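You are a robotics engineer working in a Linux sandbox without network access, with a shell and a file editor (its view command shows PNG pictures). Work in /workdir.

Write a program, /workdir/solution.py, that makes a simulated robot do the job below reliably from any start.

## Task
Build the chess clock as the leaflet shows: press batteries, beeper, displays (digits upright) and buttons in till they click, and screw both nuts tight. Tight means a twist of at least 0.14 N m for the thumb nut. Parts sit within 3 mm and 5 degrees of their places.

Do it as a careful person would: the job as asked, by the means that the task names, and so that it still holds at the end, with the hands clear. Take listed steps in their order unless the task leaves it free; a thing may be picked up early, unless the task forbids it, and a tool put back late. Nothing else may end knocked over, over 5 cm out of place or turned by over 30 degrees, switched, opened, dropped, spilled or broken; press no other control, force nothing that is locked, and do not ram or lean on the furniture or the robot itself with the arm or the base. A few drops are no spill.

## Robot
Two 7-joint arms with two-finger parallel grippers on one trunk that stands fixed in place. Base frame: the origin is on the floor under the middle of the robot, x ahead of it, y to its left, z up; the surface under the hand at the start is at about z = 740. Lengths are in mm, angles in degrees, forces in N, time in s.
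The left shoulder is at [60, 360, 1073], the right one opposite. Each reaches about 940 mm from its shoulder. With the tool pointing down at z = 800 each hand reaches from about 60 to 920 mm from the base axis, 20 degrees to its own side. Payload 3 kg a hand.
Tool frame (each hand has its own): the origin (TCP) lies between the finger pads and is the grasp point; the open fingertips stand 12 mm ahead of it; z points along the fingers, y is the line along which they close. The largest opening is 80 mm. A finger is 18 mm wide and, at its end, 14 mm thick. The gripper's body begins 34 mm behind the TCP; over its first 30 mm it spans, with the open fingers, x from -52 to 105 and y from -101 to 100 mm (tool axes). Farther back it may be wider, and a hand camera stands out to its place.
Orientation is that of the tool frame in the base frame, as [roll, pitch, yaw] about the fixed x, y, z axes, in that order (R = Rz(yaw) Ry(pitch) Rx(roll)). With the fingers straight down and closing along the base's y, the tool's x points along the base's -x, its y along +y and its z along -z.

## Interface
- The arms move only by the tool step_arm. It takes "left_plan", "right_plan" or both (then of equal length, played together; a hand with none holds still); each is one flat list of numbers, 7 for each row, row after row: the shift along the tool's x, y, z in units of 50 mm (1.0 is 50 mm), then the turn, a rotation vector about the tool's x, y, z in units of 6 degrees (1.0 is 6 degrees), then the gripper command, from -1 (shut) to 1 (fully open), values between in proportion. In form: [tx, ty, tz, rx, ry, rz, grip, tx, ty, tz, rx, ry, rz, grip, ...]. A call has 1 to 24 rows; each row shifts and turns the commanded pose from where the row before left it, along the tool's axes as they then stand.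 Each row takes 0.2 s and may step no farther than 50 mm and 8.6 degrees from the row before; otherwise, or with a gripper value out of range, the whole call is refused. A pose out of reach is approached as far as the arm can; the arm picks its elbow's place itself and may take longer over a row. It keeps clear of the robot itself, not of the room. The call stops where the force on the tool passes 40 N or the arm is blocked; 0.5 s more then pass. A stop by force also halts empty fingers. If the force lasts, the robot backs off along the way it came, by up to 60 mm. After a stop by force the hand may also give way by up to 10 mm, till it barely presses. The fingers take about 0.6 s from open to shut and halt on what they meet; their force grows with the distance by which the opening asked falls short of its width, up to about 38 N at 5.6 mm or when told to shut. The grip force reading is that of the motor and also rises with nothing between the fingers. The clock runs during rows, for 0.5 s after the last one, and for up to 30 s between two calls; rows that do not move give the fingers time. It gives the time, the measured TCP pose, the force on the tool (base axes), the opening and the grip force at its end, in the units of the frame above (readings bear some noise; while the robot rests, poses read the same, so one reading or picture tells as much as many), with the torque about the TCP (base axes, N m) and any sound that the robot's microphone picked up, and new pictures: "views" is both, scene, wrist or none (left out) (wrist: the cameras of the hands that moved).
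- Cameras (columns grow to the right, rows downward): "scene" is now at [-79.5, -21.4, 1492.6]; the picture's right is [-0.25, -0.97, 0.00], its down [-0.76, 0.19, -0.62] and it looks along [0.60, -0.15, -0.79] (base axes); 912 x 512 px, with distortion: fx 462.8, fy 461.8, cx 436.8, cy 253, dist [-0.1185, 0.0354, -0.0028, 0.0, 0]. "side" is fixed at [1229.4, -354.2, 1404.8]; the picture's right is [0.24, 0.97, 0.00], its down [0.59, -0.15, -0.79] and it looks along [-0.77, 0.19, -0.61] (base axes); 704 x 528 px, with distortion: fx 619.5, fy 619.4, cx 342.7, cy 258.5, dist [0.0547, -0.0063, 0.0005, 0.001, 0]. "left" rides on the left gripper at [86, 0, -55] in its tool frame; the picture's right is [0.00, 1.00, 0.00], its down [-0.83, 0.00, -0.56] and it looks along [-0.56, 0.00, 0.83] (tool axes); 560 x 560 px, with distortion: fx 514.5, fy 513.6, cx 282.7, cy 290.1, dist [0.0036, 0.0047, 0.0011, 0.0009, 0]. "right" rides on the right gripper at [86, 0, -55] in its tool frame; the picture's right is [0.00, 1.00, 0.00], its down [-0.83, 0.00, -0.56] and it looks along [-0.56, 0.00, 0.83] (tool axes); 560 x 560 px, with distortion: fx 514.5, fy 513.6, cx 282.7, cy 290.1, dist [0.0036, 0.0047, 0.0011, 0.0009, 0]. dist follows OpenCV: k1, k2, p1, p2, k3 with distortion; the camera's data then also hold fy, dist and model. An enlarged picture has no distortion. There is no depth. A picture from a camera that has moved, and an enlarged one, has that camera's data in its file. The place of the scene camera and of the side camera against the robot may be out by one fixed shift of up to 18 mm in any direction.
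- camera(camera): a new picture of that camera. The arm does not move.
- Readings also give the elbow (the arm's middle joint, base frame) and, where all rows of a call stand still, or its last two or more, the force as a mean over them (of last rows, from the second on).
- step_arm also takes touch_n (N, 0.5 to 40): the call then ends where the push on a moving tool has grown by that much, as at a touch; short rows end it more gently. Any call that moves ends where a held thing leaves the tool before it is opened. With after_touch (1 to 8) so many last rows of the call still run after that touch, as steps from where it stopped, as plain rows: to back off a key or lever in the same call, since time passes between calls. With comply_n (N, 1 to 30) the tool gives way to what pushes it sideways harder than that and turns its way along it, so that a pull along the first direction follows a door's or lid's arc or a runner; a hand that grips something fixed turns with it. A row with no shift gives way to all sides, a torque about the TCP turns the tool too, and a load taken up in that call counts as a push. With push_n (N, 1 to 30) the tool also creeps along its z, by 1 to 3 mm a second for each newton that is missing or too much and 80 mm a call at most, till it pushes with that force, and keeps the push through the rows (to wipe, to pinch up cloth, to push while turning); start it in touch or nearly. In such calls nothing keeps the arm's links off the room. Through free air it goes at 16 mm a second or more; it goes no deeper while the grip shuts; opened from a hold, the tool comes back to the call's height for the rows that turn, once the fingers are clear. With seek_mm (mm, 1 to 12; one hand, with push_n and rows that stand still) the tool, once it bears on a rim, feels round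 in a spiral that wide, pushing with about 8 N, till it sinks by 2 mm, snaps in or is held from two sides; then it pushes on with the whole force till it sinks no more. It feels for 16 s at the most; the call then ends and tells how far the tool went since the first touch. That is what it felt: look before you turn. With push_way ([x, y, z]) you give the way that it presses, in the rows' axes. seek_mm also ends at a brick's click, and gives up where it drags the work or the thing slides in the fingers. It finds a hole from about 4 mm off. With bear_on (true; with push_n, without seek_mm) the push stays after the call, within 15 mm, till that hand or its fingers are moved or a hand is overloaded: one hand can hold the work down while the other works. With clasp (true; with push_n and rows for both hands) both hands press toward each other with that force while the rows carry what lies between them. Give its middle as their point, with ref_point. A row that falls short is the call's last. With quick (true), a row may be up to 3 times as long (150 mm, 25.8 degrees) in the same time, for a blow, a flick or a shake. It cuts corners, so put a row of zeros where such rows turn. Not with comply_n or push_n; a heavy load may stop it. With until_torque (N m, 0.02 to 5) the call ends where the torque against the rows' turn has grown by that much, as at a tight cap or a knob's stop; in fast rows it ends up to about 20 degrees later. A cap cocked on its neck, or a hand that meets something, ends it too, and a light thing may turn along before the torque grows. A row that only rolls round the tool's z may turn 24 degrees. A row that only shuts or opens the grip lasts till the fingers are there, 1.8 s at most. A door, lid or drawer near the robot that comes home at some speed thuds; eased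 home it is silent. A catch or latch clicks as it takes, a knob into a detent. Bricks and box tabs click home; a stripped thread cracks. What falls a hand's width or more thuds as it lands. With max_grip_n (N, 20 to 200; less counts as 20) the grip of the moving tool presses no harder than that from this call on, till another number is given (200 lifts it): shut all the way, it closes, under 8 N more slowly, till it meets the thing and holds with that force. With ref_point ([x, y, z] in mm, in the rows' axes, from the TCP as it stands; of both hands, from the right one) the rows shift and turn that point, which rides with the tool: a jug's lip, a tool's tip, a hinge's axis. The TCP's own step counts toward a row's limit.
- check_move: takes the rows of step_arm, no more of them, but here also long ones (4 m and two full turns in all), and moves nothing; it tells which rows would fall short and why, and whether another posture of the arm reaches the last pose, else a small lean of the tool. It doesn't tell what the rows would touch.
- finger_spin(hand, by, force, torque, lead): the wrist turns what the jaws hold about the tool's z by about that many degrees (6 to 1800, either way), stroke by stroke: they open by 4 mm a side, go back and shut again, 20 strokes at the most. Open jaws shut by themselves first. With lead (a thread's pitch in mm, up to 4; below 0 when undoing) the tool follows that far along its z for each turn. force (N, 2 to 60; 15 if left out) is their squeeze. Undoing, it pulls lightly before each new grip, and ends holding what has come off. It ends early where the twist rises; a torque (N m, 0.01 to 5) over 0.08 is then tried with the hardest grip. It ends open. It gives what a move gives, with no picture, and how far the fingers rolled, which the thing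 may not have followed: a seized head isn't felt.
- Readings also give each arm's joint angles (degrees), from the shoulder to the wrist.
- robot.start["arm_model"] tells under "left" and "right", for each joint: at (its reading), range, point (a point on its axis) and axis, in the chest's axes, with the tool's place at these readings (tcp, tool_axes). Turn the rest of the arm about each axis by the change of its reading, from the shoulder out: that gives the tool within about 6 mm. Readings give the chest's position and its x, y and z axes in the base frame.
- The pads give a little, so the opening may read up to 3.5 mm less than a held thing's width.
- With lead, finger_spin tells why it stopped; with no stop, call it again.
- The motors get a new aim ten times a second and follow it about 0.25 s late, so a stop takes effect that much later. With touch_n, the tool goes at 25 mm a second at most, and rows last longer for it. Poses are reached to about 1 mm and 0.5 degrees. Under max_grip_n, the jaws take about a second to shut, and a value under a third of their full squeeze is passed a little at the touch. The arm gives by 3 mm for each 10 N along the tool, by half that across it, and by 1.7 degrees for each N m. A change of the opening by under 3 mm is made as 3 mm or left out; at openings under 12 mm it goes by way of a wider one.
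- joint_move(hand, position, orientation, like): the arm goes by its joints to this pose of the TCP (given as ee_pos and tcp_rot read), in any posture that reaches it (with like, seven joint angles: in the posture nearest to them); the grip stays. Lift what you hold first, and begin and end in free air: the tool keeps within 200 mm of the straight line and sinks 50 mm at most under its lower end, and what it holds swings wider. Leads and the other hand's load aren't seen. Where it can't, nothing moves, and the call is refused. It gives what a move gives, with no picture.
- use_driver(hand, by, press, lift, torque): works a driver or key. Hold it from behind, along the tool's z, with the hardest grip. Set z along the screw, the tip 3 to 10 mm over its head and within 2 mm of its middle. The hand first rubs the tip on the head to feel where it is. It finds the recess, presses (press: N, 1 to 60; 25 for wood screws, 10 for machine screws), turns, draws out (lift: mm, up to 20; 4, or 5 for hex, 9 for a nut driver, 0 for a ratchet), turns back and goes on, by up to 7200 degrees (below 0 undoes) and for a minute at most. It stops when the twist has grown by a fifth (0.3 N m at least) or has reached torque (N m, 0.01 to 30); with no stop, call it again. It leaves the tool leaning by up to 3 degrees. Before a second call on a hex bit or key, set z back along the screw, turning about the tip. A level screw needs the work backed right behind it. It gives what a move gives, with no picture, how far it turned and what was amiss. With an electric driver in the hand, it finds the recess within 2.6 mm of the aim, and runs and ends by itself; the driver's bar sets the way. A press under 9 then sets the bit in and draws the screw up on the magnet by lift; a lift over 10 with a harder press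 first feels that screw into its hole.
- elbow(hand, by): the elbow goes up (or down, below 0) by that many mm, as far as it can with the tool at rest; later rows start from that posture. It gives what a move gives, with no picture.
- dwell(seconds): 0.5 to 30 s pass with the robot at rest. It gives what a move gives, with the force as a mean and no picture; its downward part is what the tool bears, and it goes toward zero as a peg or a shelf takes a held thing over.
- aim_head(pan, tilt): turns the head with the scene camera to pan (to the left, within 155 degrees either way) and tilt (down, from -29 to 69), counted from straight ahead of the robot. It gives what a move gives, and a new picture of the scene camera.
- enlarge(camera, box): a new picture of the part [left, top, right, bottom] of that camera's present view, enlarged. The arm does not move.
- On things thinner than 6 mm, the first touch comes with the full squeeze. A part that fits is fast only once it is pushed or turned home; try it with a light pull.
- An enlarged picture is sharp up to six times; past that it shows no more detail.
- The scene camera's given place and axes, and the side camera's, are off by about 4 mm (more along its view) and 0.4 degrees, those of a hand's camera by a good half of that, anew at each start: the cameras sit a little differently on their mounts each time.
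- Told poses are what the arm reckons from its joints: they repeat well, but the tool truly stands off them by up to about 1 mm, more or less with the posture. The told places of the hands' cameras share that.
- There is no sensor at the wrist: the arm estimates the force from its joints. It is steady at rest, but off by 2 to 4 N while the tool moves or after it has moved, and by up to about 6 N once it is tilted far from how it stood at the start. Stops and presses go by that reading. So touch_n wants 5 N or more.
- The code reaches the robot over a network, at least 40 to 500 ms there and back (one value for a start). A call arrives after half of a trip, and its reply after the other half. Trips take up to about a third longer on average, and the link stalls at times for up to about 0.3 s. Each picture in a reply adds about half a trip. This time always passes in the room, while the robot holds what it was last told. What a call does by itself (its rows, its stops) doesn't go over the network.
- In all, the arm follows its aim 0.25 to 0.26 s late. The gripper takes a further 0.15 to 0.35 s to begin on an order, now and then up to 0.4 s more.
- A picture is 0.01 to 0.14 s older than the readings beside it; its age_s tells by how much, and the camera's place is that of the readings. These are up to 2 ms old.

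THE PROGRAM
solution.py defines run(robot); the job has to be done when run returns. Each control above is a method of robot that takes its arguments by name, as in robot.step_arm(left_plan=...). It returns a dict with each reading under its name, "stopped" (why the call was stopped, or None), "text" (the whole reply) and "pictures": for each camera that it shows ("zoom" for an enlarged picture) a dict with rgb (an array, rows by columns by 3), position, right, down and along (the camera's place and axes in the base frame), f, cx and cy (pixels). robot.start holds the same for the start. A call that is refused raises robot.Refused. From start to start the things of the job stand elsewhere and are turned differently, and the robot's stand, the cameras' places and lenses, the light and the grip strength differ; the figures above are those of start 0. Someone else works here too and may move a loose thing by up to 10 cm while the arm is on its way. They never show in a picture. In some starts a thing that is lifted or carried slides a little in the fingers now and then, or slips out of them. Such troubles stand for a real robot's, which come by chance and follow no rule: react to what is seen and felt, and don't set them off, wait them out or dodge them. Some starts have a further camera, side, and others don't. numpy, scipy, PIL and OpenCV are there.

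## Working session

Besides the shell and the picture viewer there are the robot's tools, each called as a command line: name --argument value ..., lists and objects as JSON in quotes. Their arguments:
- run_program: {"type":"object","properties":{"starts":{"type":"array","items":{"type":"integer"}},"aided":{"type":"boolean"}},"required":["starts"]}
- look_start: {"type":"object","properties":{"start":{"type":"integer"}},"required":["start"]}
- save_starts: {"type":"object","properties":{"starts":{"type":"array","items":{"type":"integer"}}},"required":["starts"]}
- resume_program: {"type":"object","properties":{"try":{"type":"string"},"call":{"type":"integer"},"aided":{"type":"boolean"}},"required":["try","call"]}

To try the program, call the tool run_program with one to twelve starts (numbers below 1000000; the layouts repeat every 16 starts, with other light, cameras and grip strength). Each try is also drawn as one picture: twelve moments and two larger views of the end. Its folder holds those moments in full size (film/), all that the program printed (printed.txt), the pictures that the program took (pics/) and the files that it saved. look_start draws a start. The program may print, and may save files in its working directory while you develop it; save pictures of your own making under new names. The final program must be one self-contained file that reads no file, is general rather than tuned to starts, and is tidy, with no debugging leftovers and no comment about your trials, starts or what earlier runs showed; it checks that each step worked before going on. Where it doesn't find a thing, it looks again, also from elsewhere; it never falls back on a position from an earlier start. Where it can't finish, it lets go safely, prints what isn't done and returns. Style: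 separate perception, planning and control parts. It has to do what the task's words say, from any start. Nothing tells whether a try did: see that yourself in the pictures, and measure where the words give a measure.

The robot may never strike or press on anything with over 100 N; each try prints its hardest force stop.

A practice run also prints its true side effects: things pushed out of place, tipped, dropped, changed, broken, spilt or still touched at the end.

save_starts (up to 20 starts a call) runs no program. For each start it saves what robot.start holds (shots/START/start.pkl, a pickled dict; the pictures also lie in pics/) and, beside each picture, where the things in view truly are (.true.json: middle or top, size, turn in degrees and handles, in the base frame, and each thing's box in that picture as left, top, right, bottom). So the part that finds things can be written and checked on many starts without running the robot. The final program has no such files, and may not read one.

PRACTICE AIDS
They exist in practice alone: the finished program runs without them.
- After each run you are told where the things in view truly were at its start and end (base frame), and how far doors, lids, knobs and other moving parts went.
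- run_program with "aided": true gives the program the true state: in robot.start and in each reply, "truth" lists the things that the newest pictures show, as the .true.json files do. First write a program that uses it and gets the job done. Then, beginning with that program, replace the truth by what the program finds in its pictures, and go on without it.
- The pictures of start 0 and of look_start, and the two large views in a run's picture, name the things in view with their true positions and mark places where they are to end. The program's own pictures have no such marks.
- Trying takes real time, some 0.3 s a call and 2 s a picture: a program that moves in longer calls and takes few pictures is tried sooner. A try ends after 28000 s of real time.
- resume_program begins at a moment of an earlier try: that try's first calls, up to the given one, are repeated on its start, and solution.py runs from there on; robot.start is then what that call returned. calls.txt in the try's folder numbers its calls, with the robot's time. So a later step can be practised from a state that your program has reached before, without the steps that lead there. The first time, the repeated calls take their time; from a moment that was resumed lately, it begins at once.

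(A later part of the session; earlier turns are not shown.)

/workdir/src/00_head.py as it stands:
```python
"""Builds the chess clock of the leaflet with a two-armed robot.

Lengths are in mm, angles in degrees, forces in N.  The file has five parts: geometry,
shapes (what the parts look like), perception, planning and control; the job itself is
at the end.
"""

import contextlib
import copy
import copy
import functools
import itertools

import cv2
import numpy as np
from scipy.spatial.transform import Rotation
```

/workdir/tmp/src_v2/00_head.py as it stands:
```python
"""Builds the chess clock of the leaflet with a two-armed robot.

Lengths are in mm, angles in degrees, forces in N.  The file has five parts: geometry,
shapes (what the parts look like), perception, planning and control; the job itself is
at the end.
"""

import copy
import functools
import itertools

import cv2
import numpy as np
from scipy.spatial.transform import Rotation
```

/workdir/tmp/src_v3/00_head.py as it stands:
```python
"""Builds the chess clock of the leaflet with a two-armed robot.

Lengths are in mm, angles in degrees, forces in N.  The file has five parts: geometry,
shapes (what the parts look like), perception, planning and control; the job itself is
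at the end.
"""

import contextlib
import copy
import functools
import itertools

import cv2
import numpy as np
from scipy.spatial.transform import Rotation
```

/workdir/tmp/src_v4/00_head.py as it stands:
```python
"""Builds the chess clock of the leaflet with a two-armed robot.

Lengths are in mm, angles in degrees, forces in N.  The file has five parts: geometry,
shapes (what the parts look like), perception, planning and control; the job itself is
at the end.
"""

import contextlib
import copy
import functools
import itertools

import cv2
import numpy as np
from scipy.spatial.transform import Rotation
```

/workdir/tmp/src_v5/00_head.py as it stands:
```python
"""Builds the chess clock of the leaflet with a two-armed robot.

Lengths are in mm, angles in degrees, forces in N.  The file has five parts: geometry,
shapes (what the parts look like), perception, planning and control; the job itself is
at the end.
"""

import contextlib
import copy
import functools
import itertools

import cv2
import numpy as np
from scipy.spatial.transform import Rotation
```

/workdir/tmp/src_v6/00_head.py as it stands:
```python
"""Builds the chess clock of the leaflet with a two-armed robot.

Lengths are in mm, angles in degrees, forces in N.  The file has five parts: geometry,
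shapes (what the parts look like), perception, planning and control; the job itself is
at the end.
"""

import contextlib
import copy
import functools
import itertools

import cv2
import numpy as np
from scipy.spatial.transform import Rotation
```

```bash
cd /workdir; cat src/64_handler.py src/66_fitter.py src/70_job.py
```

```text
class Handler:
    """Picks things up, passes them from hand to hand and sets them down."""

    def __init__(self, crew, inspector):
        self.crew, self.inspector, self.world = crew, inspector, crew.world

    def look_from(self, pick, backs):
        pose = self.crew.planner().lookout(pick.arm, pick.tool, backs)
        if pose is None:
            raise Setback(f"there is no room to look at the {pick.thing.kind.name}")
        self.crew.travel(pick.arm, pose)

    def pick_up(self, things, slot=None):
        """Lifts the handiest of the things, with a grasp chosen at close sight; returns the arm."""
        planner = self.crew.planner(lenient=True)
        pick = cheapest(planner.pick(thing, slot) for thing in things)
        if pick is None:
            raise Setback(f"the {things[0].kind.name} is out of reach")
        arm, thing = pick.arm, pick.thing
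        try:
            arm.opening = 80
            self.look_from(pick, (150, 120, 90))
            self.inspector.look_over(arm, thing)
            pick = self.crew.planner().pick(thing, slot, [arm]) or self.hemmed_in(arm, thing)
            self.look_from(pick, (65, 80, 100))
            self.inspector.look_closely(arm, thing)
            tool = thing.kind.rolled(thing.pose) @ pick.grasp.pose
            arm.opening = pick.opening
            self.reach_in(arm, tool, 22)
            self.grip(arm, thing, pick.grasp, tool)
        except Setback:
            self.world.mishaps.append(pick)
            raise
        self.world.things.remove(thing)
        arm.move(arm.aim.advanced(-30), shift=10)
        return arm

    def hemmed_in(self, arm, thing):
        """Gives a pick up; from the second time on, it first makes room for the next one."""
        if self.world.mishaps_at(thing):
            blocker = self.crew.planner().blocker(thing)
            if blocker:
                self.put_aside(self.pick_up([blocker]))
            else:
                self.draw_out(arm, thing)
        raise Setback(f"there is no room for the fingers round the {thing.kind.name}")

    def draw_out(self, arm, thing):
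        """Draws a thing away from its neighbours with the shut fingertips."""
        planner = self.crew.planner(lenient=True)
        top = np.r_[thing.centre[:2], thing.outline[:, 2].max() + FINGERTIP + 12]
        over = planner.upright_at(top, 0, thing.pose.yaw, [arm])
        if over:
            arm.opening = 0
            self.crew.travel(arm, over.pose)
            if arm.feel(-18 * Z_AXIS, 5):
                arm.play(arm.rows_along([arm.aim.shifted(planner.way_out(arm, thing))], 3), push_n=4)
            arm.move(arm.pose.lifted(30), shift=10)

    def reach_in(self, arm, tool, depth):
        """Brings the open fingers round a thing, giving way if they meet anything."""
        arm.glide(tool.advanced(-depth), tool.R[:, 2])
        if arm.feel(tool.R[:, 2] * depth, 9, 5) and np.linalg.norm(arm.pose.p - tool.p) > 1.5:
            arm.move(arm.pose.advanced(-depth - 10), shift=10)
            raise Setback(f"the {arm.name} fingers met something")

    def grip(self, arm, thing, grasp, tool):
        """Shuts the fingers; the pads square the thing, but what the tool is off along them remains."""
        arm.set_opening(0)
        if not -3.6 < arm.width - grasp.width < 1.5:
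            width = arm.width
            arm.set_opening(max(width, grasp.width) + 5)
            arm.move(arm.aim.advanced(-40), shift=10)
            raise Setback(f"the fingers closed to {width:.1f} mm on the {thing.kind.name}")
        error = (tool.inverse() @ arm.pose).offset_from(Pose()) * [1, 0, 1, 0, 1, 0]
        arm.load = Load(thing, (grasp.pose @ Pose().nudged(error)).inverse(), grasp.width)

    def release(self, arm, spare=4.0):
        """Opens the fingers and draws them off."""
        arm.set_opening((arm.load or arm).width + spare)
        arm.load = None
        arm.move(arm.aim.advanced(-25), shift=6, leeway=np.inf)

    def hand_over(self, giver):
        """Passes a part to the other hand, which takes it from its top."""
        planner, load = self.crew.planner(), giver.load
        taker, meeting = planner.other(giver), planner.meeting(giver)
        if meeting is None:
            raise Setback("there is no room for the hands to meet")
        self.crew.travel(giver, meeting.tool)
        self.inspector.check_load(giver)
        taker.opening = 80
        self.crew.travel(taker, (giver.pose @ self.taking(giver).tool).advanced(-70), alone=False)
        seen = self.inspector.look_across(taker, giver)
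        grasp = self.taking(giver).grasp
        taker.opening = grasp.width + 8
        self.reach_in(taker, seen @ grasp.pose, 14)
        self.grip(taker, load.thing, grasp, seen @ grasp.pose)
        self.release(giver, 8)
        giver.move(giver.aim.advanced(-50))
        return taker

    def taking(self, giver):
        taking = self.crew.planner().taking(giver, giver.load)
        if taking is None:
            raise Setback(f"the {giver.load.kind.name} has slid in the fingers")
        return taking

    def set_down(self, arm, poses):
        """Puts the load down at the first of these poses that the hand can get to."""
        load, planner = arm.load, self.crew.planner()
        handy = (pose for pose in poses if planner.stance(arm, load.tool_for(pose).lifted(3), load.width + 6) < 25)
        pose = next(handy, None)
        if pose is None:
            raise Setback(f"there is no room to put the {load.kind.name} down")
        self.crew.travel(arm, load.tool_for(pose).lifted(60))
        with contextlib.suppress(Setback):
            self.inspector.check_load(arm)
        tool = load.tool_for(pose)
        arm.move(tool.lifted(35), shift=12)
        for _ in range(2):
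            if arm.height_over(tool) > 1.5:
                arm.feel(-(arm.height_over(tool) + 3) * Z_AXIS, 6, 3)
        load.thing.pose, load.thing.doubt = pose, 2.0
        self.world.things.append(load.thing)
        self.release(arm, 6)

    def put_aside(self, arm, kept_free=()):
        load = arm.load
        rest = min(load.kind.rests, key=lambda rest: load.tool_for(rest).R[2, 2] + rest.p[2] / 1000)
        self.set_down(arm, FloorPlan(self.world, self.crew.arms).spots(arm, load.thing, rest, kept_free))


class Fitter:
    """Puts the part that a hand holds into its place in the clock."""

    AROUND = list(itertools.product(range(-4, 5), repeat=2))
    ALONG = [(0, 0), (1, 0), (-1, 0), (2, 0), (-2, 0), (3, 0), (-3, 0)]
    TRIES = 21
    PITCH = 0.8                             # of the nuts' thread
    TWISTS = (0.35, 0.28, 0.22)             # N m; well over the 0.14 asked for, as the reading is noisy

    def __init__(self, crew, inspector, handler):
        self.crew, self.inspector, self.handler, self.world = crew, inspector, handler, crew.world
        self.clicked = set()

    def placement(self, arm, slot):
        placement = self.crew.planner().placement(arm, arm.load, slot)
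        if placement is None:
            raise Setback(f"the {slot.name} cannot be put in as it is held")
        return placement.pose

    def align(self, arm, slot):
        """Brings the load over its slot; returns its place and the case's frame."""
        clock = self.world.clock
        place = self.placement(arm, slot)
        lookout = self.crew.planner().clock_lookout(arm, arm.load.tool_for(clock.pose @ place), clock.pose(place.p))
        if lookout is None:
            raise Setback("there is no room to look at the clock")
        self.crew.travel(arm, lookout)
        self.inspector.check_load(arm)
        views = self.inspector.find_clock(arm)
        tool = arm.load.tool_for(clock.pose @ place)
        arm.move(tool.lifted(90), tool.lifted(slot.entry + 20))
        self.inspector.check_load(arm)
        return place, self.world.guided_frame(self.inspector.find_clock(arm, views), slot.base)

    def lower(self, arm, slot, tool, frame):
        """Lets the load down into its guides; where it meets their rims, it tries round the deepest spot so far."""
        spots, deepest, least = list(self.ALONG if slot.kind is BATTERY else self.AROUND), (0, 0), np.inf
        arm.glide(tool.lifted(slot.entry + 2.5), -Z_AXIS)
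        for attempt in range(min(len(spots), self.TRIES)):
            spot = spots.pop(int(np.linalg.norm(np.subtract(spots, deepest), axis=1).argmin()))
            if attempt:
                beside = tool.shifted(0.7 * frame.R @ [*spot, 0]).lifted(arm.height_over(tool))
                arm.move(arm.aim.lifted(5), beside.lifted(5), beside.lifted(2), shift=1.5)
            arm.feel(-(arm.height_over(tool) + 3.5) * Z_AXIS, 6, 1.2)
            if arm.height_over(tool) < slot.catch:
                return
            if arm.height_over(tool) < least - 1.5:
                deepest, least = spot, arm.height_over(tool)
        raise Setback(f"the {slot.name} does not go in")

    def press(self, arm, slot, forces):
        """Presses harder and harder till the part clicks."""
        for force in forces:
            if not self.crew.link.clicks:
                with contextlib.suppress(Setback):
                    arm.feel(-(slot.catch + 2 + force / 2) * Z_AXIS, force, 1.0)
        if self.crew.link.clicks:
            self.clicked.add(slot)

    def spin(self, arm):
        """Gives the nut between the fingers three turns and leaves it; tells whether it has come down."""
        stopped = arm.command("finger_spin", None, hand=arm.name, by=1080, force=15, torque=0.2, lead=self.PITCH)
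        arm.load, arm.opening = None, max(arm.width, 28)
        arm.move(arm.aim.lifted(25), shift=6)
        return arm.expect(stopped, "twist")

    def insert(self, arm, slot):
        """Puts the load in and lets go of it."""
        place, frame = self.align(arm, slot)
        self.crew.link.clicks = 0
        self.lower(arm, slot, arm.load.tool_for(frame @ place), frame)
        self.world.seat(slot, place)
        if slot.kind is NUT:
            self.spin(arm)
            return
        if slot.kind in CLICKING:
            self.press(arm, slot, (12, 20, 28))
        self.handler.release(arm)

    def reach_for(self, slot, height, opening):
        """Brings a hand to a height over a seated part's top, by a new picture; returns its arm."""
        clock, point = self.world.clock, slot.top + height * Z_AXIS
        arm = self.crew.bring_over(clock.pose(point), opening, 50)
        self.inspector.find_clock(arm)
        self.handler.reach_in(arm, Pose(clock.pose(point), arm.aim.R), 15)
        return arm

    def settle(self, slot):
        """Makes sure that a part sits in its place, and presses it home if it has not clicked yet."""
        if slot not in self.clicked and not self.inspector.check_seat(slot):
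            self.world.seat(slot, None)
            raise Setback(f"the {slot.name} does not sit in its place")
        if slot.kind in CLICKING and slot not in self.clicked:
            arm = self.reach_for(slot, FINGERTIP + slot.catch + 1, 0)
            self.crew.link.clicks = 0
            self.press(arm, slot, (20, 28, 34))
            arm.move(arm.pose.lifted(25), shift=6)
            if slot not in self.clicked:
                self.world.seat(slot, None)
                raise Setback(f"the {slot.name} does not click")

    def tighten(self, slot):
        """Screws a nut down and gives it a last twist, bearing on it so that the clock does not turn."""
        if not any(self.spin(self.reach_for(slot, 6.8, 30)) for _ in range(6)):
            raise Setback(f"the {slot.name} does not come down")
        for torque in self.TWISTS:
            arm = self.reach_for(slot, 4.3, 30)
            arm.set_opening(0)
            gripped = arm.width > 16
            rows = [arm.aim @ flat_pose([0, 0, 0], angle) for angle in range(3, 31, 3)]
            stopped = arm.play(rows, until_torque=torque, push_n=12) if gripped else ""
            arm.aim = arm.pose
            self.handler.release(arm, 11)
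            if arm.expect(stopped, "torque"):
                return
        raise Setback(f"the {slot.name} does not get tight")


# ======================================================================================
# The job
# ======================================================================================


class Job:
    """The leaflet's steps in their order, each tried again after a setback."""

    ATTEMPTS = 10

    def __init__(self, robot):
        self.crew = Crew(Link(robot))
        self.world = self.crew.world
        self.inspector = Inspector(self.crew)
        self.handler = Handler(self.crew, self.inspector)
        self.fitter = Fitter(self.crew, self.inspector, self.handler)

    def steps(self):
        """The name and action of each step, and whether the later ones depend on it."""
        yield "find the parts", self.inspector.begin, True
        yield "bring the case within reach", self.bring_case_near, True
        yield "check the hands' cameras", self.calibrate_hands, True
        for slot in SLOTS:
            yield f"put the {slot.name} in", functools.partial(self.install, slot), True
            if slot.kind is NUT:
                yield f"tighten the {slot.name}", functools.partial(self.fitter.tighten, slot), False

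    def calibrate_hands(self):
        for arm in self.crew.arms:
            if not arm.calibrated:
                self.inspector.calibrate_hand(arm)

    def clear_away(self, things, pose):
        """Takes things to where they are not in the way of the case at that pose."""
        for thing in things:
            self.handler.put_aside(self.handler.pick_up([thing]), [pose(CASE.shape.corners * [1.3, 1.5, 1])])

    def bring_case_near(self):
        if self.crew.planner().slots_in_reach():
            return
        clock, sites = self.world.clock, FloorPlan(self.world, self.crew.arms).site()
        if not sites:
            raise Setback("there is no room for the case nearer by")
        self.clear_away(self.world.parts_within(sites[0], FloorPlan.ELBOW_ROOM), sites[0])
        self.handler.set_down(self.handler.pick_up([clock]), sites)
        self.inspector.survey()
        if not self.crew.planner().slots_in_reach():
            raise Setback("the case is still too far off")

    def candidates(self, kind):
        """The things of a kind to choose from; those that keep failing are searched for anew."""
        world = self.world
        if all(len(world.mishaps_at(thing)) > 1 for thing in world.of_kind(kind)):
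            world.things = world.others(*world.of_kind(kind))
            self.inspector.search(kind)
        strays = world.parts_within(world.clock.pose, -3)
        self.clear_away([thing for thing in strays if thing.kind is not kind], world.clock.pose)
        return [thing for thing in strays if thing.kind is kind] or world.of_kind(kind)

    def fetch(self, slot):
        """Gets a part into a hand that can put it into the slot; returns that arm."""
        for _ in range(4):
            arm = next((arm for arm in self.crew.arms if arm.load), None)
            arm = arm or self.handler.pick_up(self.candidates(slot.kind), slot)
            planner = self.crew.planner()
            if not planner.placement(arm, arm.load, slot) and planner.taking(arm, arm.load):
                arm = self.handler.hand_over(arm)
            if planner.placement(arm, arm.load, slot):
                return arm
            self.handler.put_aside(arm)
        raise Setback(f"the {slot.name} cannot be brought to the clock")

    def install(self, slot):
        if slot not in self.world.seated:
            self.fitter.insert(self.fetch(slot), slot)
        self.fitter.settle(slot)

    def recover(self, kept=None):
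        """Sees what the hands still hold; unless that is of the kept kind, puts it down and looks round."""
        arms = self.crew.arms
        self.crew.link.call("dwell", seconds=1)
        for arm in arms:
            arm.aim = arm.pose
            if arm.load and arm.width < arm.load.width - 4:
                arm.load = None
        if all(arm.load for arm in arms):
            self.handler.release(arms[0], 8)
        for arm in arms:
            if arm.load and arm.load.kind is not kept:
                self.handler.put_aside(arm)
        if not any(arm.load for arm in arms):
            self.inspector.survey()

    def persist(self, action):
        """Tells whether the action has worked out in one of its attempts."""
        wanted = next((slot.kind for slot in SLOTS if slot not in self.world.seated), None)
        for attempt in range(self.ATTEMPTS):
            try:
                if attempt:
                    self.recover(wanted if attempt % 2 else None)
                action()
                return True
            except (Setback, ValueError, IndexError, cv2.error) as setback:
                print(f"Setback: {setback}.")
        return False

    def withdraw(self):
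        """Puts down what the hands hold and takes them clear."""
        if any(arm.load for arm in self.crew.arms):
            self.recover()
        self.crew.park(*self.crew.arms)

    def run(self):
        undone, going = [], True
        for name, action, needed in self.steps():
            if not (going and self.persist(action)):
                undone.append(name)
                going = going and not needed
        if not self.persist(self.withdraw):
            undone.append("take the hands clear")
        print("Not done: " + "; ".join(undone) + "." if undone else "The chess clock is built.")


def run(robot):
    Job(robot).run()
```

```bash
cd /workdir; python - <<'E'
p='src/00_head.py'
s=open(p).read().replace("import copy\nimport copy\n","import copy\n")
open(p,'w').write(s)
E
dev/mk.sh; python -m pyflakes solution.py 2>&1 | head; python -c "import ast;ast.parse(open('solution.py').read())"; grep -n -i -E "truth|pickle|open\(|imwrite|debug|start [0-9]" solution.py; wc solution.py; cp solution.py tmp/final_v7.py; rm -rf tmp/src_v7; cp -r src tmp/src_v7; tail -5 solution.py
```

```text
python3.13: No module named pyflakes
  2701  15041 129831 solution.py
        print("Not done: " + "; ".join(undone) + "." if undone else "The chess clock is built.")


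def run(robot):
    Job(robot).run()
```

run_program --starts '[104,105,106,107,108,109,110,111,112,113,114,115]'

```text
start 104: the program ran to its end; ended at 2101 s after 1029 calls; force stops 0; side effects: none; picture: runs/048_start104/film.png
truly, at the start (base frame, mm): clock case middle [801.0, 42.0, 764.0], turned -89.0 degrees; circuit board middle [609.0, 403.0, 757.0], turned 166.0 degrees; rocker bar middle [682.0, -83.0, 760.0], turned -91.0 degrees; clock cover middle [817.0, -204.0, 754.0], turned -110.0 degrees; white plunger middle [628.0, -160.0, 766.0], turned 104.0 degrees; black plunger middle [658.0, 151.0, 758.0], turned -2.0 degrees; battery middle [869.0, 219.0, 747.0], turned -107.0 degrees; battery middle [524.0, 189.0, 747.0], turned 102.0 degrees; beeper middle [712.0, 117.0, 747.0], turned -83.0 degrees; clock display middle [577.0, 43.0, 747.0], turned 19.0 degrees; clock display middle [588.0, 237.0, 754.0], turned -131.0 degrees; push button middle [650.0, -18.0, 754.0], turned -142.0 degrees; push button middle [677.0, 44.0, 746.0], turned -42.0 degrees; push button middle [683.0, -356.0, 746.0], turned -103.0 degrees; push button middle [653.0, -267.0, 754.0], turned 164.0 degrees; thumb nut middle [623.0, -317.0, 747.0], turned 123.0 degrees
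truly, at the end (base frame, mm): clock case middle [580.0, 86.0, 764.0], turned -88.0 degrees; circuit board middle [566.0, 86.0, 770.0], turned -88.0 degrees; rocker bar middle [614.0, 87.0, 770.0], turned -88.0 degrees; clock cover middle [580.0, 87.0, 780.0], turned -87.0 degrees; white plunger middle [613.0, 139.0, 793.0], turned 137.0 degrees; black plunger middle [616.0, 38.0, 794.0], turned 135.0 degrees; battery middle [568.0, 45.0, 755.0], turned -88.0 degrees; beeper middle [566.0, 85.0, 753.0], turned -110.0 degrees; clock display middle [577.0, 128.0, 773.0], turned -88.0 degrees; clock display middle [580.0, 44.0, 773.0], turned -88.0 degrees; push button middle [548.0, 98.0, 777.0], turned -149.0 degrees; push button middle [549.0, 72.0, 777.0], turned 137.0 degrees; push button middle [547.0, 124.0, 777.0], turned -1.0 degrees; push button middle [550.0, 46.0, 777.0], turned -103.0 degrees; thumb nut middle [551.0, 12.0, 788.0], turned -42.0 degrees; thumb nut middle [545.0, 157.0, 788.0], turned 80.0 degrees
Setback: the fingers closed to 0.0 mm on the battery.
Setback: the left arm was stopped: stopped in row 5 (left hand): the held thing left the tool; the commanded pose is now the measured one.
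The chess clock is built.

start 105: the program ran to its end; ended at 2033 s after 893 calls; force stops 0; side effects: none; picture: runs/048_start105/film.png
truly, at the start (base frame, mm): clock case middle [646.0, -56.0, 764.0], turned 89.0 degrees; circuit board middle [749.0, 128.0, 759.0], turned -23.0 degrees; rocker bar middle [642.0, -261.0, 760.0], turned -90.0 degrees; clock cover middle [750.0, -310.0, 754.0], turned -90.0 degrees; white plunger middle [569.0, -382.0, 766.0], turned -79.0 degrees; black plunger middle [615.0, -516.0, 758.0], turned 81.0 degrees; battery middle [496.0, 169.0, 747.0], turned 101.0 degrees; battery middle [755.0, -137.0, 747.0], turned 99.0 degrees; beeper middle [501.0, -44.0, 747.0], turned -109.0 degrees; clock display middle [519.0, 284.0, 747.0], turned -88.0 degrees; clock display middle [589.0, 141.0, 755.0], turned -18.0 degrees; push button middle [899.0, -318.0, 746.0], turned -73.0 degrees; push button middle [668.0, -510.0, 746.0], turned 61.0 degrees; push button middle [842.0, -156.0, 746.0], turned -16.0 degrees; push button middle [711.0, -184.0, 746.0], turned 79.0 degrees; thumb nut middle [516.0, -452.0, 750.0], turned 103.0 degrees
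truly, at the end (base frame, mm): clock case middle [649.0, -57.0, 764.0], turned 88.0 degrees; circuit board middle [663.0, -57.0, 770.0], turned 88.0 degrees; rocker bar middle [616.0, -55.0, 770.0], turned -92.0 degrees; clock cover middle [649.0, -57.0, 780.0], turned 88.0 degrees; white plunger middle [614.0, -106.0, 793.0], turned -51.0 degrees; black plunger middle [617.0, -6.0, 794.0], turned 125.0 degrees; battery middle [662.0, -97.0, 755.0], turned 88.0 degrees; battery middle [664.0, -17.0, 755.0], turned 89.0 degrees; beeper middle [663.0, -57.0, 753.0], turned -97.0 degrees; clock display middle [653.0, -15.0, 773.0], turned 88.0 degrees; clock display middle [650.0, -99.0, 773.0], turned 88.0 degrees; push button middle [683.0, -19.0, 777.0], turned 176.0 degrees; push button middle [681.0, -71.0, 777.0], turned 42.0 degrees; push button middle [680.0, -97.0, 777.0], turned -1.0 degrees; push button middle [682.0, -45.0, 777.0], turned -48.0 degrees; thumb nut middle [683.0, 15.0, 788.0], turned 34.0 degrees
The chess clock is built.

start 106: the program ran to its end; ended at 2244 s after 911 calls; force stops 0; side effects: none; picture: runs/048_start106/film.png
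truly, at the start (base frame, mm): clock case middle [660.0, -30.0, 764.0], turned -90.0 degrees; circuit board middle [789.0, 167.0, 752.0], turned 78.0 degrees; rocker bar middle [609.0, -219.0, 760.0], turned -91.0 degrees; clock cover middle [802.0, -305.0, 754.0], turned -106.0 degrees; white plunger middle [569.0, -235.0, 766.0], turned -15.0 degrees; black plunger middle [618.0, -482.0, 758.0], turned -115.0 degrees; battery middle [613.0, 137.0, 754.0], turned -96.0 degrees; battery middle [653.0, 143.0, 755.0], turned 76.0 degrees; beeper middle [756.0, 344.0, 755.0], turned 22.0 degrees; clock display middle [509.0, 187.0, 747.0], turned -106.0 degrees; clock display middle [761.0, -64.0, 747.0], turned 167.0 degrees; push button middle [573.0, 97.0, 746.0], turned -101.0 degrees; push button middle [628.0, -324.0, 754.0], turned 89.0 degrees; push button middle [737.0, -168.0, 746.0], turned -58.0 degrees; push button middle [699.0, -149.0, 746.0], turned 120.0 degrees; thumb nut middle [561.0, -96.0, 747.0], turned -134.0 degrees
truly, at the end (base frame, mm): clock case middle [661.0, -33.0, 764.0], turned -90.0 degrees; circuit board middle [648.0, -33.0, 770.0], turned -90.0 degrees; rocker bar middle [695.0, -33.0, 770.0], turned -90.0 degrees; clock cover middle [662.0, -33.0, 780.0], turned -90.0 degrees; white plunger middle [696.0, 17.0, 794.0], turned 0.0 degrees; black plunger middle [696.0, -83.0, 793.0], turned -70.0 degrees; battery middle [647.0, -73.0, 755.0], turned -90.0 degrees; battery middle [647.0, 7.0, 755.0], turned 91.0 degrees; beeper middle [647.0, -33.0, 753.0], turned -24.0 degrees; clock display middle [659.0, 9.0, 773.0], turned -90.0 degrees; clock display middle [660.0, -75.0, 773.0], turned -90.0 degrees; push button middle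 [629.0, 6.0, 777.0], turned 6.0 degrees; push button middle [630.0, -72.0, 777.0], turned -73.0 degrees; push button middle [630.0, -46.0, 777.0], turned -45.0 degrees; push button middle [629.0, -20.0, 777.0], turned -133.0 degrees; thumb nut middle [629.0, -106.0, 788.0], turned -124.0 degrees
Setback: the board does not go in.
Setback: the right arm was stopped: stopped in row 1 (right hand): the held thing left the tool; the commanded pose is now the measured one.
The chess clock is built.

start 107: the program ran to its end; ended at 1781 s after 928 calls; force stops 0; side effects: none; picture: runs/048_start107/film.png
truly, at the start (base frame, mm): clock case middle [553.0, -17.0, 764.0], turned 177.0 degrees; circuit board middle [728.0, 108.0, 747.0], turned -110.0 degrees; rocker bar middle [572.0, -180.0, 760.0], turned -90.0 degrees; clock cover middle [705.0, -201.0, 754.0], turned -95.0 degrees; white plunger middle [651.0, -331.0, 758.0], turned 138.0 degrees; black plunger middle [802.0, -254.0, 758.0], turned 166.0 degrees; battery middle [617.0, 401.0, 755.0], turned -25.0 degrees; battery middle [528.0, 307.0, 755.0], turned -14.0 degrees; beeper middle [597.0, 102.0, 747.0], turned -93.0 degrees; clock display middle [753.0, 279.0, 751.0], turned 139.0 degrees; clock display middle [519.0, 171.0, 752.0], turned -124.0 degrees; push button middle [529.0, 104.0, 746.0], turned -177.0 degrees; push button middle [440.0, -223.0, 746.0], turned 153.0 degrees; push button middle [533.0, -438.0, 746.0], turned 171.0 degrees; push button middle [436.0, -160.0, 746.0], turned -89.0 degrees; thumb nut middle [622.0, -334.0, 750.0], turned -91.0 degrees
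truly, at the end (base frame, mm): clock case middle [552.0, -20.0, 764.0], turned 175.0 degrees; circuit board middle [554.0, -6.0, 770.0], turned 175.0 degrees; rocker bar middle [550.0, -53.0, 770.0], turned 176.0 degrees; clock cover middle [553.0, -20.0, 780.0], turned 175.0 degrees; white plunger middle [600.0, -58.0, 794.0], turned -167.0 degrees; black plunger middle [501.0, -49.0, 793.0], turned -170.0 degrees; battery middle [514.0, -3.0, 755.0], turned -5.0 degrees; battery middle [594.0, -9.0, 755.0], turned -5.0 degrees; beeper middle [554.0, -6.0, 753.0], turned -20.0 degrees; clock display middle [595.0, -21.0, 773.0], turned 175.0 degrees; clock display middle [511.0, -14.0, 773.0], turned 175.0 degrees; push button middle [594.0, 9.0, 777.0], turned 87.0 degrees; push button middle [517.0, 16.0, 777.0], turned 9.0 degrees; push button middle [568.0, 11.0, 777.0], turned -48.0 degrees; push button middle [543.0, 13.0, 777.0], turned -157.0 degrees; thumb nut middle [482.0, 18.0, 788.0], turned -148.0 degrees
Setback: there is no room for the fingers round the button.
The chess clock is built.

start 108: the program ran to its end; ended at 2044 s after 1052 calls; force stops 0; side effects: none; picture: runs/048_start108/film.png
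truly, at the start (base frame, mm): clock case middle [656.0, 73.0, 764.0], turned 1.0 degrees; circuit board middle [759.0, 212.0, 759.0], turned -141.0 degrees; rocker bar middle [622.0, -180.0, 760.0], turned -90.0 degrees; clock cover middle [774.0, -167.0, 754.0], turned -172.0 degrees; white plunger middle [734.0, -281.0, 758.0], turned 66.0 degrees; black plunger middle [552.0, -52.0, 758.0], turned -75.0 degrees; battery middle [494.0, 320.0, 747.0], turned 157.0 degrees; battery middle [697.0, -47.0, 747.0], turned -12.0 degrees; beeper middle [515.0, 97.0, 747.0], turned -55.0 degrees; clock display middle [502.0, 183.0, 747.0], turned 122.0 degrees; clock display middle [645.0, 402.0, 747.0], turned -94.0 degrees; push button middle [814.0, 73.0, 746.0], turned 152.0 degrees; push button middle [763.0, -25.0, 746.0], turned 102.0 degrees; push button middle [532.0, -175.0, 754.0], turned -97.0 degrees; push button middle [633.0, -466.0, 746.0], turned -150.0 degrees; thumb nut middle [526.0, -434.0, 747.0], turned 122.0 degrees
truly, at the end (base frame, mm): clock case middle [656.0, 71.0, 764.0], turned 1.0 degrees; circuit board middle [656.0, 58.0, 770.0], turned 1.0 degrees; rocker bar middle [655.0, 106.0, 770.0], turned 1.0 degrees; clock cover middle [656.0, 72.0, 780.0], turned 1.0 degrees; white plunger middle [734.0, -281.0, 758.0], turned 66.0 degrees; black plunger middle [552.0, -52.0, 758.0], turned -75.0 degrees; battery middle [616.0, 57.0, 755.0], turned -179.0 degrees; battery middle [696.0, 58.0, 755.0], turned 1.0 degrees; beeper middle [656.0, 57.0, 753.0], turned 21.0 degrees; clock display middle [698.0, 71.0, 773.0], turned 1.0 degrees; clock display middle [614.0, 70.0, 773.0], turned 1.0 degrees; push button middle [695.0, 41.0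, 777.0], turned 112.0 degrees; push button middle [617.0, 40.0, 777.0], turned -86.0 degrees; push button middle [643.0, 40.0, 777.0], turned -43.0 degrees; push button middle [669.0, 40.0, 777.0], turned -129.0 degrees; thumb nut middle [723.0, 49.0, 791.0], turned 36.0 degrees
Setback: the display is not where it was.
Setback: the left arm was stopped: stopped in row 7 (left hand): the held thing left the tool; the commanded pose is now the measured one.
Setback: the right arm was stopped: stopped in row 5 (right hand): the held thing left the tool; the commanded pose is now the measured one.
Setback: the right arm was stopped: stopped in row 3 (right hand): the held thing left the tool; the commanded pose is now the measured one.
Setback: the right nut does not go in.
Setback: the left arm was stopped: the grip shut on nothing.
Setback: the right nut does not sit in its place.
Setback: the nut is not where it was.
Setback: the nut is not where it was.
Setback: the nut is not where it was.
Setback: the nut is not where it was.
Setback: the nut is not where it was.
Not done: put the right nut in; tighten the right nut; put the white plunger in; put the black plunger in.

start 109: the program ran to its end; ended at 1515 s after 821 calls; force stops 0; side effects: none; picture: runs/048_start109/film.png
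truly, at the start (base frame, mm): clock case middle [633.0, 39.0, 764.0], turned -91.0 degrees; circuit board middle [671.0, 227.0, 762.0], turned 85.0 degrees; rocker bar middle [566.0, -158.0, 760.0], turned -88.0 degrees; clock cover middle [704.0, -198.0, 754.0], turned -97.0 degrees; white plunger middle [787.0, -369.0, 758.0], turned 93.0 degrees; black plunger middle [560.0, -394.0, 758.0], turned 17.0 degrees; battery middle [516.0, 447.0, 747.0], turned 17.0 degrees; battery middle [491.0, 196.0, 755.0], turned 162.0 degrees; beeper middle [434.0, 228.0, 747.0], turned 69.0 degrees; clock display middle [521.0, 64.0, 747.0], turned 103.0 degrees; clock display middle [460.0, 106.0, 747.0], turned -90.0 degrees; push button middle [754.0, 78.0, 746.0], turned -82.0 degrees; push button middle [468.0, 17.0, 746.0], turned -54.0 degrees; push button middle [591.0, -249.0, 754.0], turned -102.0 degrees; push button middle [528.0, -124.0, 754.0], turned -60.0 degrees; thumb nut middle [425.0, -372.0, 747.0], turned -2.0 degrees
truly, at the end (base frame, mm): clock case middle [632.0, 41.0, 764.0], turned -91.0 degrees; circuit board middle [618.0, 41.0, 770.0], turned -91.0 degrees; rocker bar middle [666.0, 40.0, 770.0], turned -91.0 degrees; clock cover middle [632.0, 41.0, 780.0], turned -91.0 degrees; white plunger middle [668.0, 90.0, 794.0], turned 138.0 degrees; black plunger middle [665.0, -10.0, 793.0], turned 46.0 degrees; battery middle [619.0, 81.0, 755.0], turned -91.0 degrees; battery middle [617.0, 1.0, 755.0], turned 89.0 degrees; beeper middle [618.0, 41.0, 753.0], turned 37.0 degrees; clock display middle [629.0, -1.0, 773.0], turned -91.0 degrees; clock display middle [631.0, 83.0, 773.0], turned -91.0 degrees; push button middle [600.0, 28.0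, 777.0], turned 119.0 degrees; push button middle [601.0, 80.0, 777.0], turned -4.0 degrees; push button middle [599.0, 2.0, 777.0], turned -35.0 degrees; push button middle [600.0, 54.0, 777.0], turned 45.0 degrees; thumb nut middle [598.0, -32.0, 788.0], turned -7.0 degrees
Setback: there is no room for the fingers round the button.
The chess clock is built.

start 110: the program ran to its end; ended at 1945 s after 896 calls; force stops 0; side effects: none; picture: runs/048_start110/film.png
truly, at the start (base frame, mm): clock case middle [635.0, 66.0, 764.0], turned 11.0 degrees; circuit board middle [777.0, 283.0, 752.0], turned -90.0 degrees; rocker bar middle [622.0, -180.0, 760.0], turned -90.0 degrees; clock cover middle [850.0, -320.0, 754.0], turned -26.0 degrees; white plunger middle [522.0, -186.0, 766.0], turned -169.0 degrees; black plunger middle [523.0, -350.0, 766.0], turned 7.0 degrees; battery middle [497.0, 176.0, 747.0], turned -136.0 degrees; battery middle [609.0, 396.0, 755.0], turned 170.0 degrees; beeper middle [563.0, -51.0, 747.0], turned -42.0 degrees; clock display middle [498.0, 258.0, 747.0], turned -130.0 degrees; clock display middle [600.0, 222.0, 755.0], turned -6.0 degrees; push button middle [783.0, -87.0, 746.0], turned 10.0 degrees; push button middle [513.0, -17.0, 746.0], turned -111.0 degrees; push button middle [517.0, -64.0, 746.0], turned 178.0 degrees; push button middle [537.0, -112.0, 754.0], turned -69.0 degrees; thumb nut middle [775.0, -196.0, 747.0], turned -120.0 degrees
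truly, at the end (base frame, mm): clock case middle [633.0, 63.0, 764.0], turned 12.0 degrees; circuit board middle [637.0, 50.0, 770.0], turned 12.0 degrees; rocker bar middle [627.0, 96.0, 770.0], turned -168.0 degrees; clock cover middle [633.0, 63.0, 780.0], turned 12.0 degrees; white plunger middle [577.0, 86.0, 793.0], turned -142.0 degrees; black plunger middle [675.0, 107.0, 794.0], turned 50.0 degrees; battery middle [597.0, 41.0, 755.0], turned 12.0 degrees; battery middle [676.0, 58.0, 755.0], turned 12.0 degrees; beeper middle [636.0, 49.0, 753.0], turned -90.0 degrees; clock display middle [593.0, 53.0, 773.0], turned 12.0 degrees; clock display middle [675.0, 70.0, 773.0], turned 12.0 degrees; push button middle [628.0, 30.0, 777.0], turned -31.0 degrees; push button middle [602.0, 24.0, 777.0], turned 101.0 degrees; push button middle [653.0, 35.0, 777.0], turned -121.0 degrees; push button middle [679.0, 40.0, 777.0], turned -152.0 degrees; thumb nut middle [569.0, 16.0, 788.0], turned -119.0 degrees
Setback: the fingers closed to 0.0 mm on the nut.
The chess clock is built.

start 111: the program ran to its end; ended at 696 s after 324 calls; force stops 0; side effects: none; picture: runs/048_start111/film.png
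truly, at the start (base frame, mm): clock case middle [671.0, 11.0, 764.0], turned -178.0 degrees; circuit board middle [719.0, 171.0, 759.0], turned -59.0 degrees; rocker bar middle [586.0, -163.0, 760.0], turned -91.0 degrees; clock cover middle [723.0, -242.0, 754.0], turned -90.0 degrees; white plunger middle [458.0, -210.0, 758.0], turned 103.0 degrees; black plunger middle [563.0, -431.0, 758.0], turned -92.0 degrees; battery middle [454.0, 116.0, 747.0], turned -116.0 degrees; battery middle [526.0, 38.0, 747.0], turned -136.0 degrees; beeper middle [559.0, 329.0, 755.0], turned 164.0 degrees; clock display middle [522.0, 249.0, 755.0], turned -91.0 degrees; clock display middle [581.0, 414.0, 747.0], turned -19.0 degrees; push button middle [462.0, 242.0, 746.0], turned -125.0 degrees; push button middle [553.0, -111.0, 754.0], turned -19.0 degrees; push button middle [736.0, -399.0, 746.0], turned -2.0 degrees; push button middle [450.0, -36.0, 746.0], turned 74.0 degrees; thumb nut middle [662.0, -119.0, 747.0], turned 177.0 degrees
truly, at the end (base frame, mm): clock case middle [660.0, 45.0, 764.0], turned 169.0 degrees; circuit board middle [719.0, 171.0, 759.0], turned -59.0 degrees; rocker bar middle [586.0, -163.0, 760.0], turned -91.0 degrees; clock cover middle [723.0, -242.0, 754.0], turned -90.0 degrees; white plunger middle [458.0, -210.0, 758.0], turned 103.0 degrees; black plunger middle [563.0, -431.0, 758.0], turned -92.0 degrees; battery middle [454.0, 116.0, 747.0], turned -116.0 degrees; battery middle [630.0, 78.0, 754.0], turned 26.0 degrees; beeper middle [559.0, 329.0, 755.0], turned 164.0 degrees; clock display middle [522.0, 249.0, 755.0], turned -91.0 degrees; clock display middle [581.0, 414.0, 747.0], turned -19.0 degrees; push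 button middle [462.0, 242.0, 746.0], turned -125.0 degrees; push button middle [553.0, -111.0, 754.0], turned -19.0 degrees; push button middle [736.0, -399.0, 746.0], turned -2.0 degrees; push button middle [450.0, -36.0, 746.0], turned 74.0 degrees; thumb nut middle [662.0, -119.0, 747.0], turned 177.0 degrees
Setback: the left arm was stopped: stopped in row 4 (left hand): the held thing left the tool; the commanded pose is now the measured one.
Setback: the left arm was stopped: stopped in row 18 (left hand): the held thing left the tool; the commanded pose is now the measured one.
Setback: there is no room for the fingers round the battery.
Setback: there is no room for the fingers round the battery.
Setback: there is no room for the fingers round the battery.
Setback: there is no room for the fingers round the battery.
Setback: there is no room for the fingers round the battery.
Setback: there is no room for the fingers round the battery.
Setback: there is no room for the fingers round the battery.
Setback: there is no room for the fingers round the battery.
Not done: put the left battery in; put the right battery in; put the beeper in; put the board in; put the left display in; put the right display in; put the button 1 in; put the button 2 in; put the button 3 in; put the button 4 in; put the rocker bar in; put the cover in; put the left nut in; tighten the left nut; put the right nut in; tighten the right nut; put the white plunger in; put the black plunger in.

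start 112: the program ran to its end; ended at 1787 s after 821 calls; force stops 0; side effects: none; picture: runs/048_start112/film.png
truly, at the start (base frame, mm): clock case middle [690.0, -85.0, 764.0], turned 90.0 degrees; circuit board middle [441.0, 133.0, 755.0], turned 103.0 degrees; rocker bar middle [522.0, -280.0, 760.0], turned -90.0 degrees; clock cover middle [676.0, -288.0, 754.0], turned -74.0 degrees; white plunger middle [454.0, -529.0, 758.0], turned -108.0 degrees; black plunger middle [568.0, -211.0, 758.0], turned 171.0 degrees; battery middle [553.0, -32.0, 747.0], turned 137.0 degrees; battery middle [554.0, -147.0, 747.0], turned -3.0 degrees; beeper middle [495.0, -6.0, 747.0], turned 149.0 degrees; clock display middle [470.0, 251.0, 757.0], turned 166.0 degrees; clock display middle [586.0, 266.0, 758.0], turned 41.0 degrees; push button middle [511.0, -112.0, 746.0], turned -17.0 degrees; push button middle [397.0, -384.0, 746.0], turned -87.0 degrees; push button middle [443.0, -345.0, 754.0], turned -89.0 degrees; push button middle [613.0, -414.0, 746.0], turned 67.0 degrees; thumb nut middle [419.0, -121.0, 747.0], turned 83.0 degrees
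truly, at the end (base frame, mm): clock case middle [692.0, -85.0, 764.0], turned 87.0 degrees; circuit board middle [706.0, -86.0, 770.0], turned 87.0 degrees; rocker bar middle [658.0, -83.0, 770.0], turned -93.0 degrees; clock cover middle [692.0, -85.0, 780.0], turned 87.0 degrees; white plunger middle [656.0, -132.0, 794.0], turned -52.0 degrees; black plunger middle [662.0, -33.0, 793.0], turned -177.0 degrees; battery middle [704.0, -126.0, 755.0], turned 87.0 degrees; battery middle [708.0, -46.0, 755.0], turned 87.0 degrees; beeper middle [706.0, -86.0, 753.0], turned 146.0 degrees; clock display middle [692.0, -128.0, 773.0], turned 87.0 degrees; clock display middle [696.0, -44.0, 773.0], turned 87.0 degrees; push button middle [722.0, -126.0, 777.0], turned -4.0 degrees; push button middle [726.0, -48.0, 777.0], turned 30.0 degrees; push button middle [725.0, -74.0, 777.0], turned -48.0 degrees; push button middle [724.0, -100.0, 777.0], turned -109.0 degrees; thumb nut middle [727.0, -14.0, 788.0], turned 55.0 degrees
The chess clock is built.

start 113: the program ran to its end; ended at 1275 s after 631 calls; force stops 0; side effects: clock cell on the floor; picture: runs/048_start113/film.png
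truly, at the start (base frame, mm): clock case middle [532.0, -36.0, 764.0], turned -176.0 degrees; circuit board middle [637.0, 248.0, 764.0], turned -94.0 degrees; rocker bar middle [522.0, -230.0, 760.0], turned -90.0 degrees; clock cover middle [725.0, -368.0, 754.0], turned -12.0 degrees; white plunger middle [598.0, -189.0, 758.0], turned -109.0 degrees; black plunger middle [429.0, -455.0, 758.0], turned -79.0 degrees; battery middle [601.0, 67.0, 747.0], turned 17.0 degrees; battery middle [406.0, -5.0, 747.0], turned 121.0 degrees; beeper middle [574.0, 185.0, 755.0], turned -108.0 degrees; clock display middle [531.0, 265.0, 760.0], turned -55.0 degrees; clock display middle [667.0, -79.0, 747.0], turned -112.0 degrees; push button middle [532.0, -459.0, 746.0], turned -120.0 degrees; push button middle [526.0, 64.0, 746.0], turned -156.0 degrees; push button middle [485.0, -456.0, 746.0], turned 55.0 degrees; push button middle [408.0, -505.0, 746.0], turned 171.0 degrees; thumb nut middle [604.0, -484.0, 747.0], turned -163.0 degrees
truly, at the end (base frame, mm): clock case middle [532.0, -36.0, 764.0], turned -175.0 degrees; circuit board middle [637.0, 248.0, 764.0], turned -94.0 degrees; rocker bar middle [522.0, -230.0, 760.0], turned -90.0 degrees; clock cover middle [725.0, -368.0, 754.0], turned -12.0 degrees; white plunger middle [598.0, -189.0, 758.0], turned -109.0 degrees; black plunger middle [429.0, -455.0, 758.0], turned -79.0 degrees; battery middle [570.0, -19.0, 755.0], turned -175.0 degrees; battery middle [279.0, 79.0, 7.0], turned 14.0 degrees; beeper middle [574.0, 185.0, 755.0], turned -108.0 degrees; clock display middle [531.0, 265.0, 760.0], turned -55.0 degrees; clock display middle [667.0, -79.0, 747.0], turned -112.0 degrees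; push button middle [532.0, -459.0, 746.0], turned -120.0 degrees; push button middle [562.0, 125.0, 747.0], turned -173.0 degrees; push button middle [485.0, -456.0, 746.0], turned 55.0 degrees; push button middle [408.0, -505.0, 746.0], turned 171.0 degrees; thumb nut middle [604.0, -484.0, 747.0], turned -163.0 degrees
Setback: the right arm was stopped: stopped in row 17 (right hand): the held thing left the tool; the commanded pose is now the measured one.
Setback: no battery is to be seen.
Setback: no battery is to be seen.
Setback: no battery is to be seen.
Setback: no battery is to be seen.
Setback: no battery is to be seen.
Setback: no battery is to be seen.
Setback: no battery is to be seen.
Setback: no battery is to be seen.
Setback: no battery is to be seen.
Setback: no battery is to be seen.
Not done: put the right battery in; put the beeper in; put the board in; put the left display in; put the right display in; put the button 1 in; put the button 2 in; put the button 3 in; put the button 4 in; put the rocker bar in; put the cover in; put the left nut in; tighten the left nut; put the right nut in; tighten the right nut; put the white plunger in; put the black plunger in.

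start 114: the program ran to its end; ended at 2329 s after 1040 calls; force stops 0; side effects: none; picture: runs/048_start114/film.png
truly, at the start (base frame, mm): clock case middle [790.0, -53.0, 764.0], turned -90.0 degrees; circuit board middle [846.0, 225.0, 753.0], turned -174.0 degrees; rocker bar middle [672.0, -280.0, 760.0], turned -90.0 degrees; clock cover middle [838.0, -382.0, 754.0], turned 37.0 degrees; white plunger middle [604.0, -532.0, 758.0], turned -100.0 degrees; black plunger middle [836.0, -245.0, 758.0], turned -58.0 degrees; battery middle [677.0, 29.0, 747.0], turned -177.0 degrees; battery middle [562.0, 32.0, 747.0], turned 160.0 degrees; beeper middle [697.0, -18.0, 747.0], turned -23.0 degrees; clock display middle [583.0, -85.0, 747.0], turned 78.0 degrees; clock display middle [694.0, -152.0, 747.0], turned 40.0 degrees; push button middle [532.0, -428.0, 746.0], turned 120.0 degrees; push button middle [616.0, -161.0, 746.0], turned -18.0 degrees; push button middle [627.0, -238.0, 754.0], turned -147.0 degrees; push button middle [754.0, -220.0, 746.0], turned 133.0 degrees; thumb nut middle [645.0, -36.0, 747.0], turned 122.0 degrees
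truly, at the end (base frame, mm): clock case middle [605.0, -33.0, 764.0], turned -88.0 degrees; circuit board middle [592.0, -34.0, 770.0], turned -88.0 degrees; rocker bar middle [639.0, -32.0, 770.0], turned -88.0 degrees; clock cover middle [606.0, -33.0, 780.0], turned -88.0 degrees; white plunger middle [639.0, 17.0, 794.0], turned -53.0 degrees; black plunger middle [642.0, -82.0, 793.0], turned -26.0 degrees; battery middle [592.0, -73.0, 755.0], turned 91.0 degrees; battery middle [590.0, 7.0, 755.0], turned -88.0 degrees; beeper middle [591.0, -33.0, 753.0], turned -67.0 degrees; clock display middle [605.0, -75.0, 773.0], turned -88.0 degrees; clock display middle [603.0, 8.0, 773.0], turned -88.0 degrees; push button middle [575.0, -73.0, 777.0], turned -88.0 degrees; push button middle [573.0, -21.0, 777.0], turned -137.0 degrees; push button middle [574.0, -47.0, 777.0], turned -43.0 degrees; push button middle [573.0, 5.0, 777.0], turned 1.0 degrees; thumb nut middle [571.0, 39.0, 788.0], turned 72.0 degrees
Setback: the right fingers met something.
The chess clock is built.

start 115: the program ran to its end; ended at 1855 s after 895 calls; force stops 0; side effects: none; picture: runs/048_start115/film.png
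truly, at the start (base frame, mm): clock case middle [746.0, -32.0, 764.0], turned -89.0 degrees; circuit board middle [648.0, 426.0, 756.0], turned -82.0 degrees; rocker bar middle [622.0, -180.0, 760.0], turned -90.0 degrees; clock cover middle [752.0, -234.0, 754.0], turned 108.0 degrees; white plunger middle [476.0, -236.0, 758.0], turned 15.0 degrees; black plunger middle [648.0, -370.0, 766.0], turned -95.0 degrees; battery middle [563.0, 125.0, 747.0], turned -77.0 degrees; battery middle [667.0, 108.0, 747.0], turned -19.0 degrees; beeper middle [506.0, -59.0, 747.0], turned -112.0 degrees; clock display middle [509.0, 386.0, 755.0], turned -18.0 degrees; clock display middle [729.0, 222.0, 752.0], turned 147.0 degrees; push button middle [728.0, 112.0, 746.0], turned 170.0 degrees; push button middle [588.0, 20.0, 746.0], turned -116.0 degrees; push button middle [484.0, 75.0, 746.0], turned 125.0 degrees; push button middle [835.0, -85.0, 746.0], turned -35.0 degrees; thumb nut middle [586.0, -22.0, 747.0], turned 154.0 degrees
truly, at the end (base frame, mm): clock case middle [628.0, -22.0, 764.0], turned -176.0 degrees; circuit board middle [627.0, -9.0, 770.0], turned -175.0 degrees; rocker bar middle [631.0, -56.0, 770.0], turned -176.0 degrees; clock cover middle [628.0, -23.0, 780.0], turned -175.0 degrees; white plunger middle [680.0, -52.0, 794.0], turned 20.0 degrees; black plunger middle [581.0, -61.0, 793.0], turned -30.0 degrees; battery middle [667.0, -5.0, 755.0], turned 4.0 degrees; battery middle [587.0, -11.0, 755.0], turned 5.0 degrees; beeper middle [627.0, -8.0, 753.0], turned -151.0 degrees; clock display middle [586.0, -24.0, 773.0], turned -175.0 degrees; clock display middle [670.0, -18.0, 773.0], turned -175.0 degrees; push button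 middle [613.0, 8.0, 777.0], turned 51.0 degrees; push button middle [665.0, 12.0, 777.0], turned 108.0 degrees; push button middle [639.0, 10.0, 777.0], turned -41.0 degrees; push button middle [587.0, 6.0, 777.0], turned -39.0 degrees; thumb nut middle [698.0, 15.0, 788.0], turned 163.0 degrees
Setback: the right arm was stopped: stopped in row 11 (right hand): the held thing left the tool; the commanded pose is now the measured one.
The chess clock is built.
```

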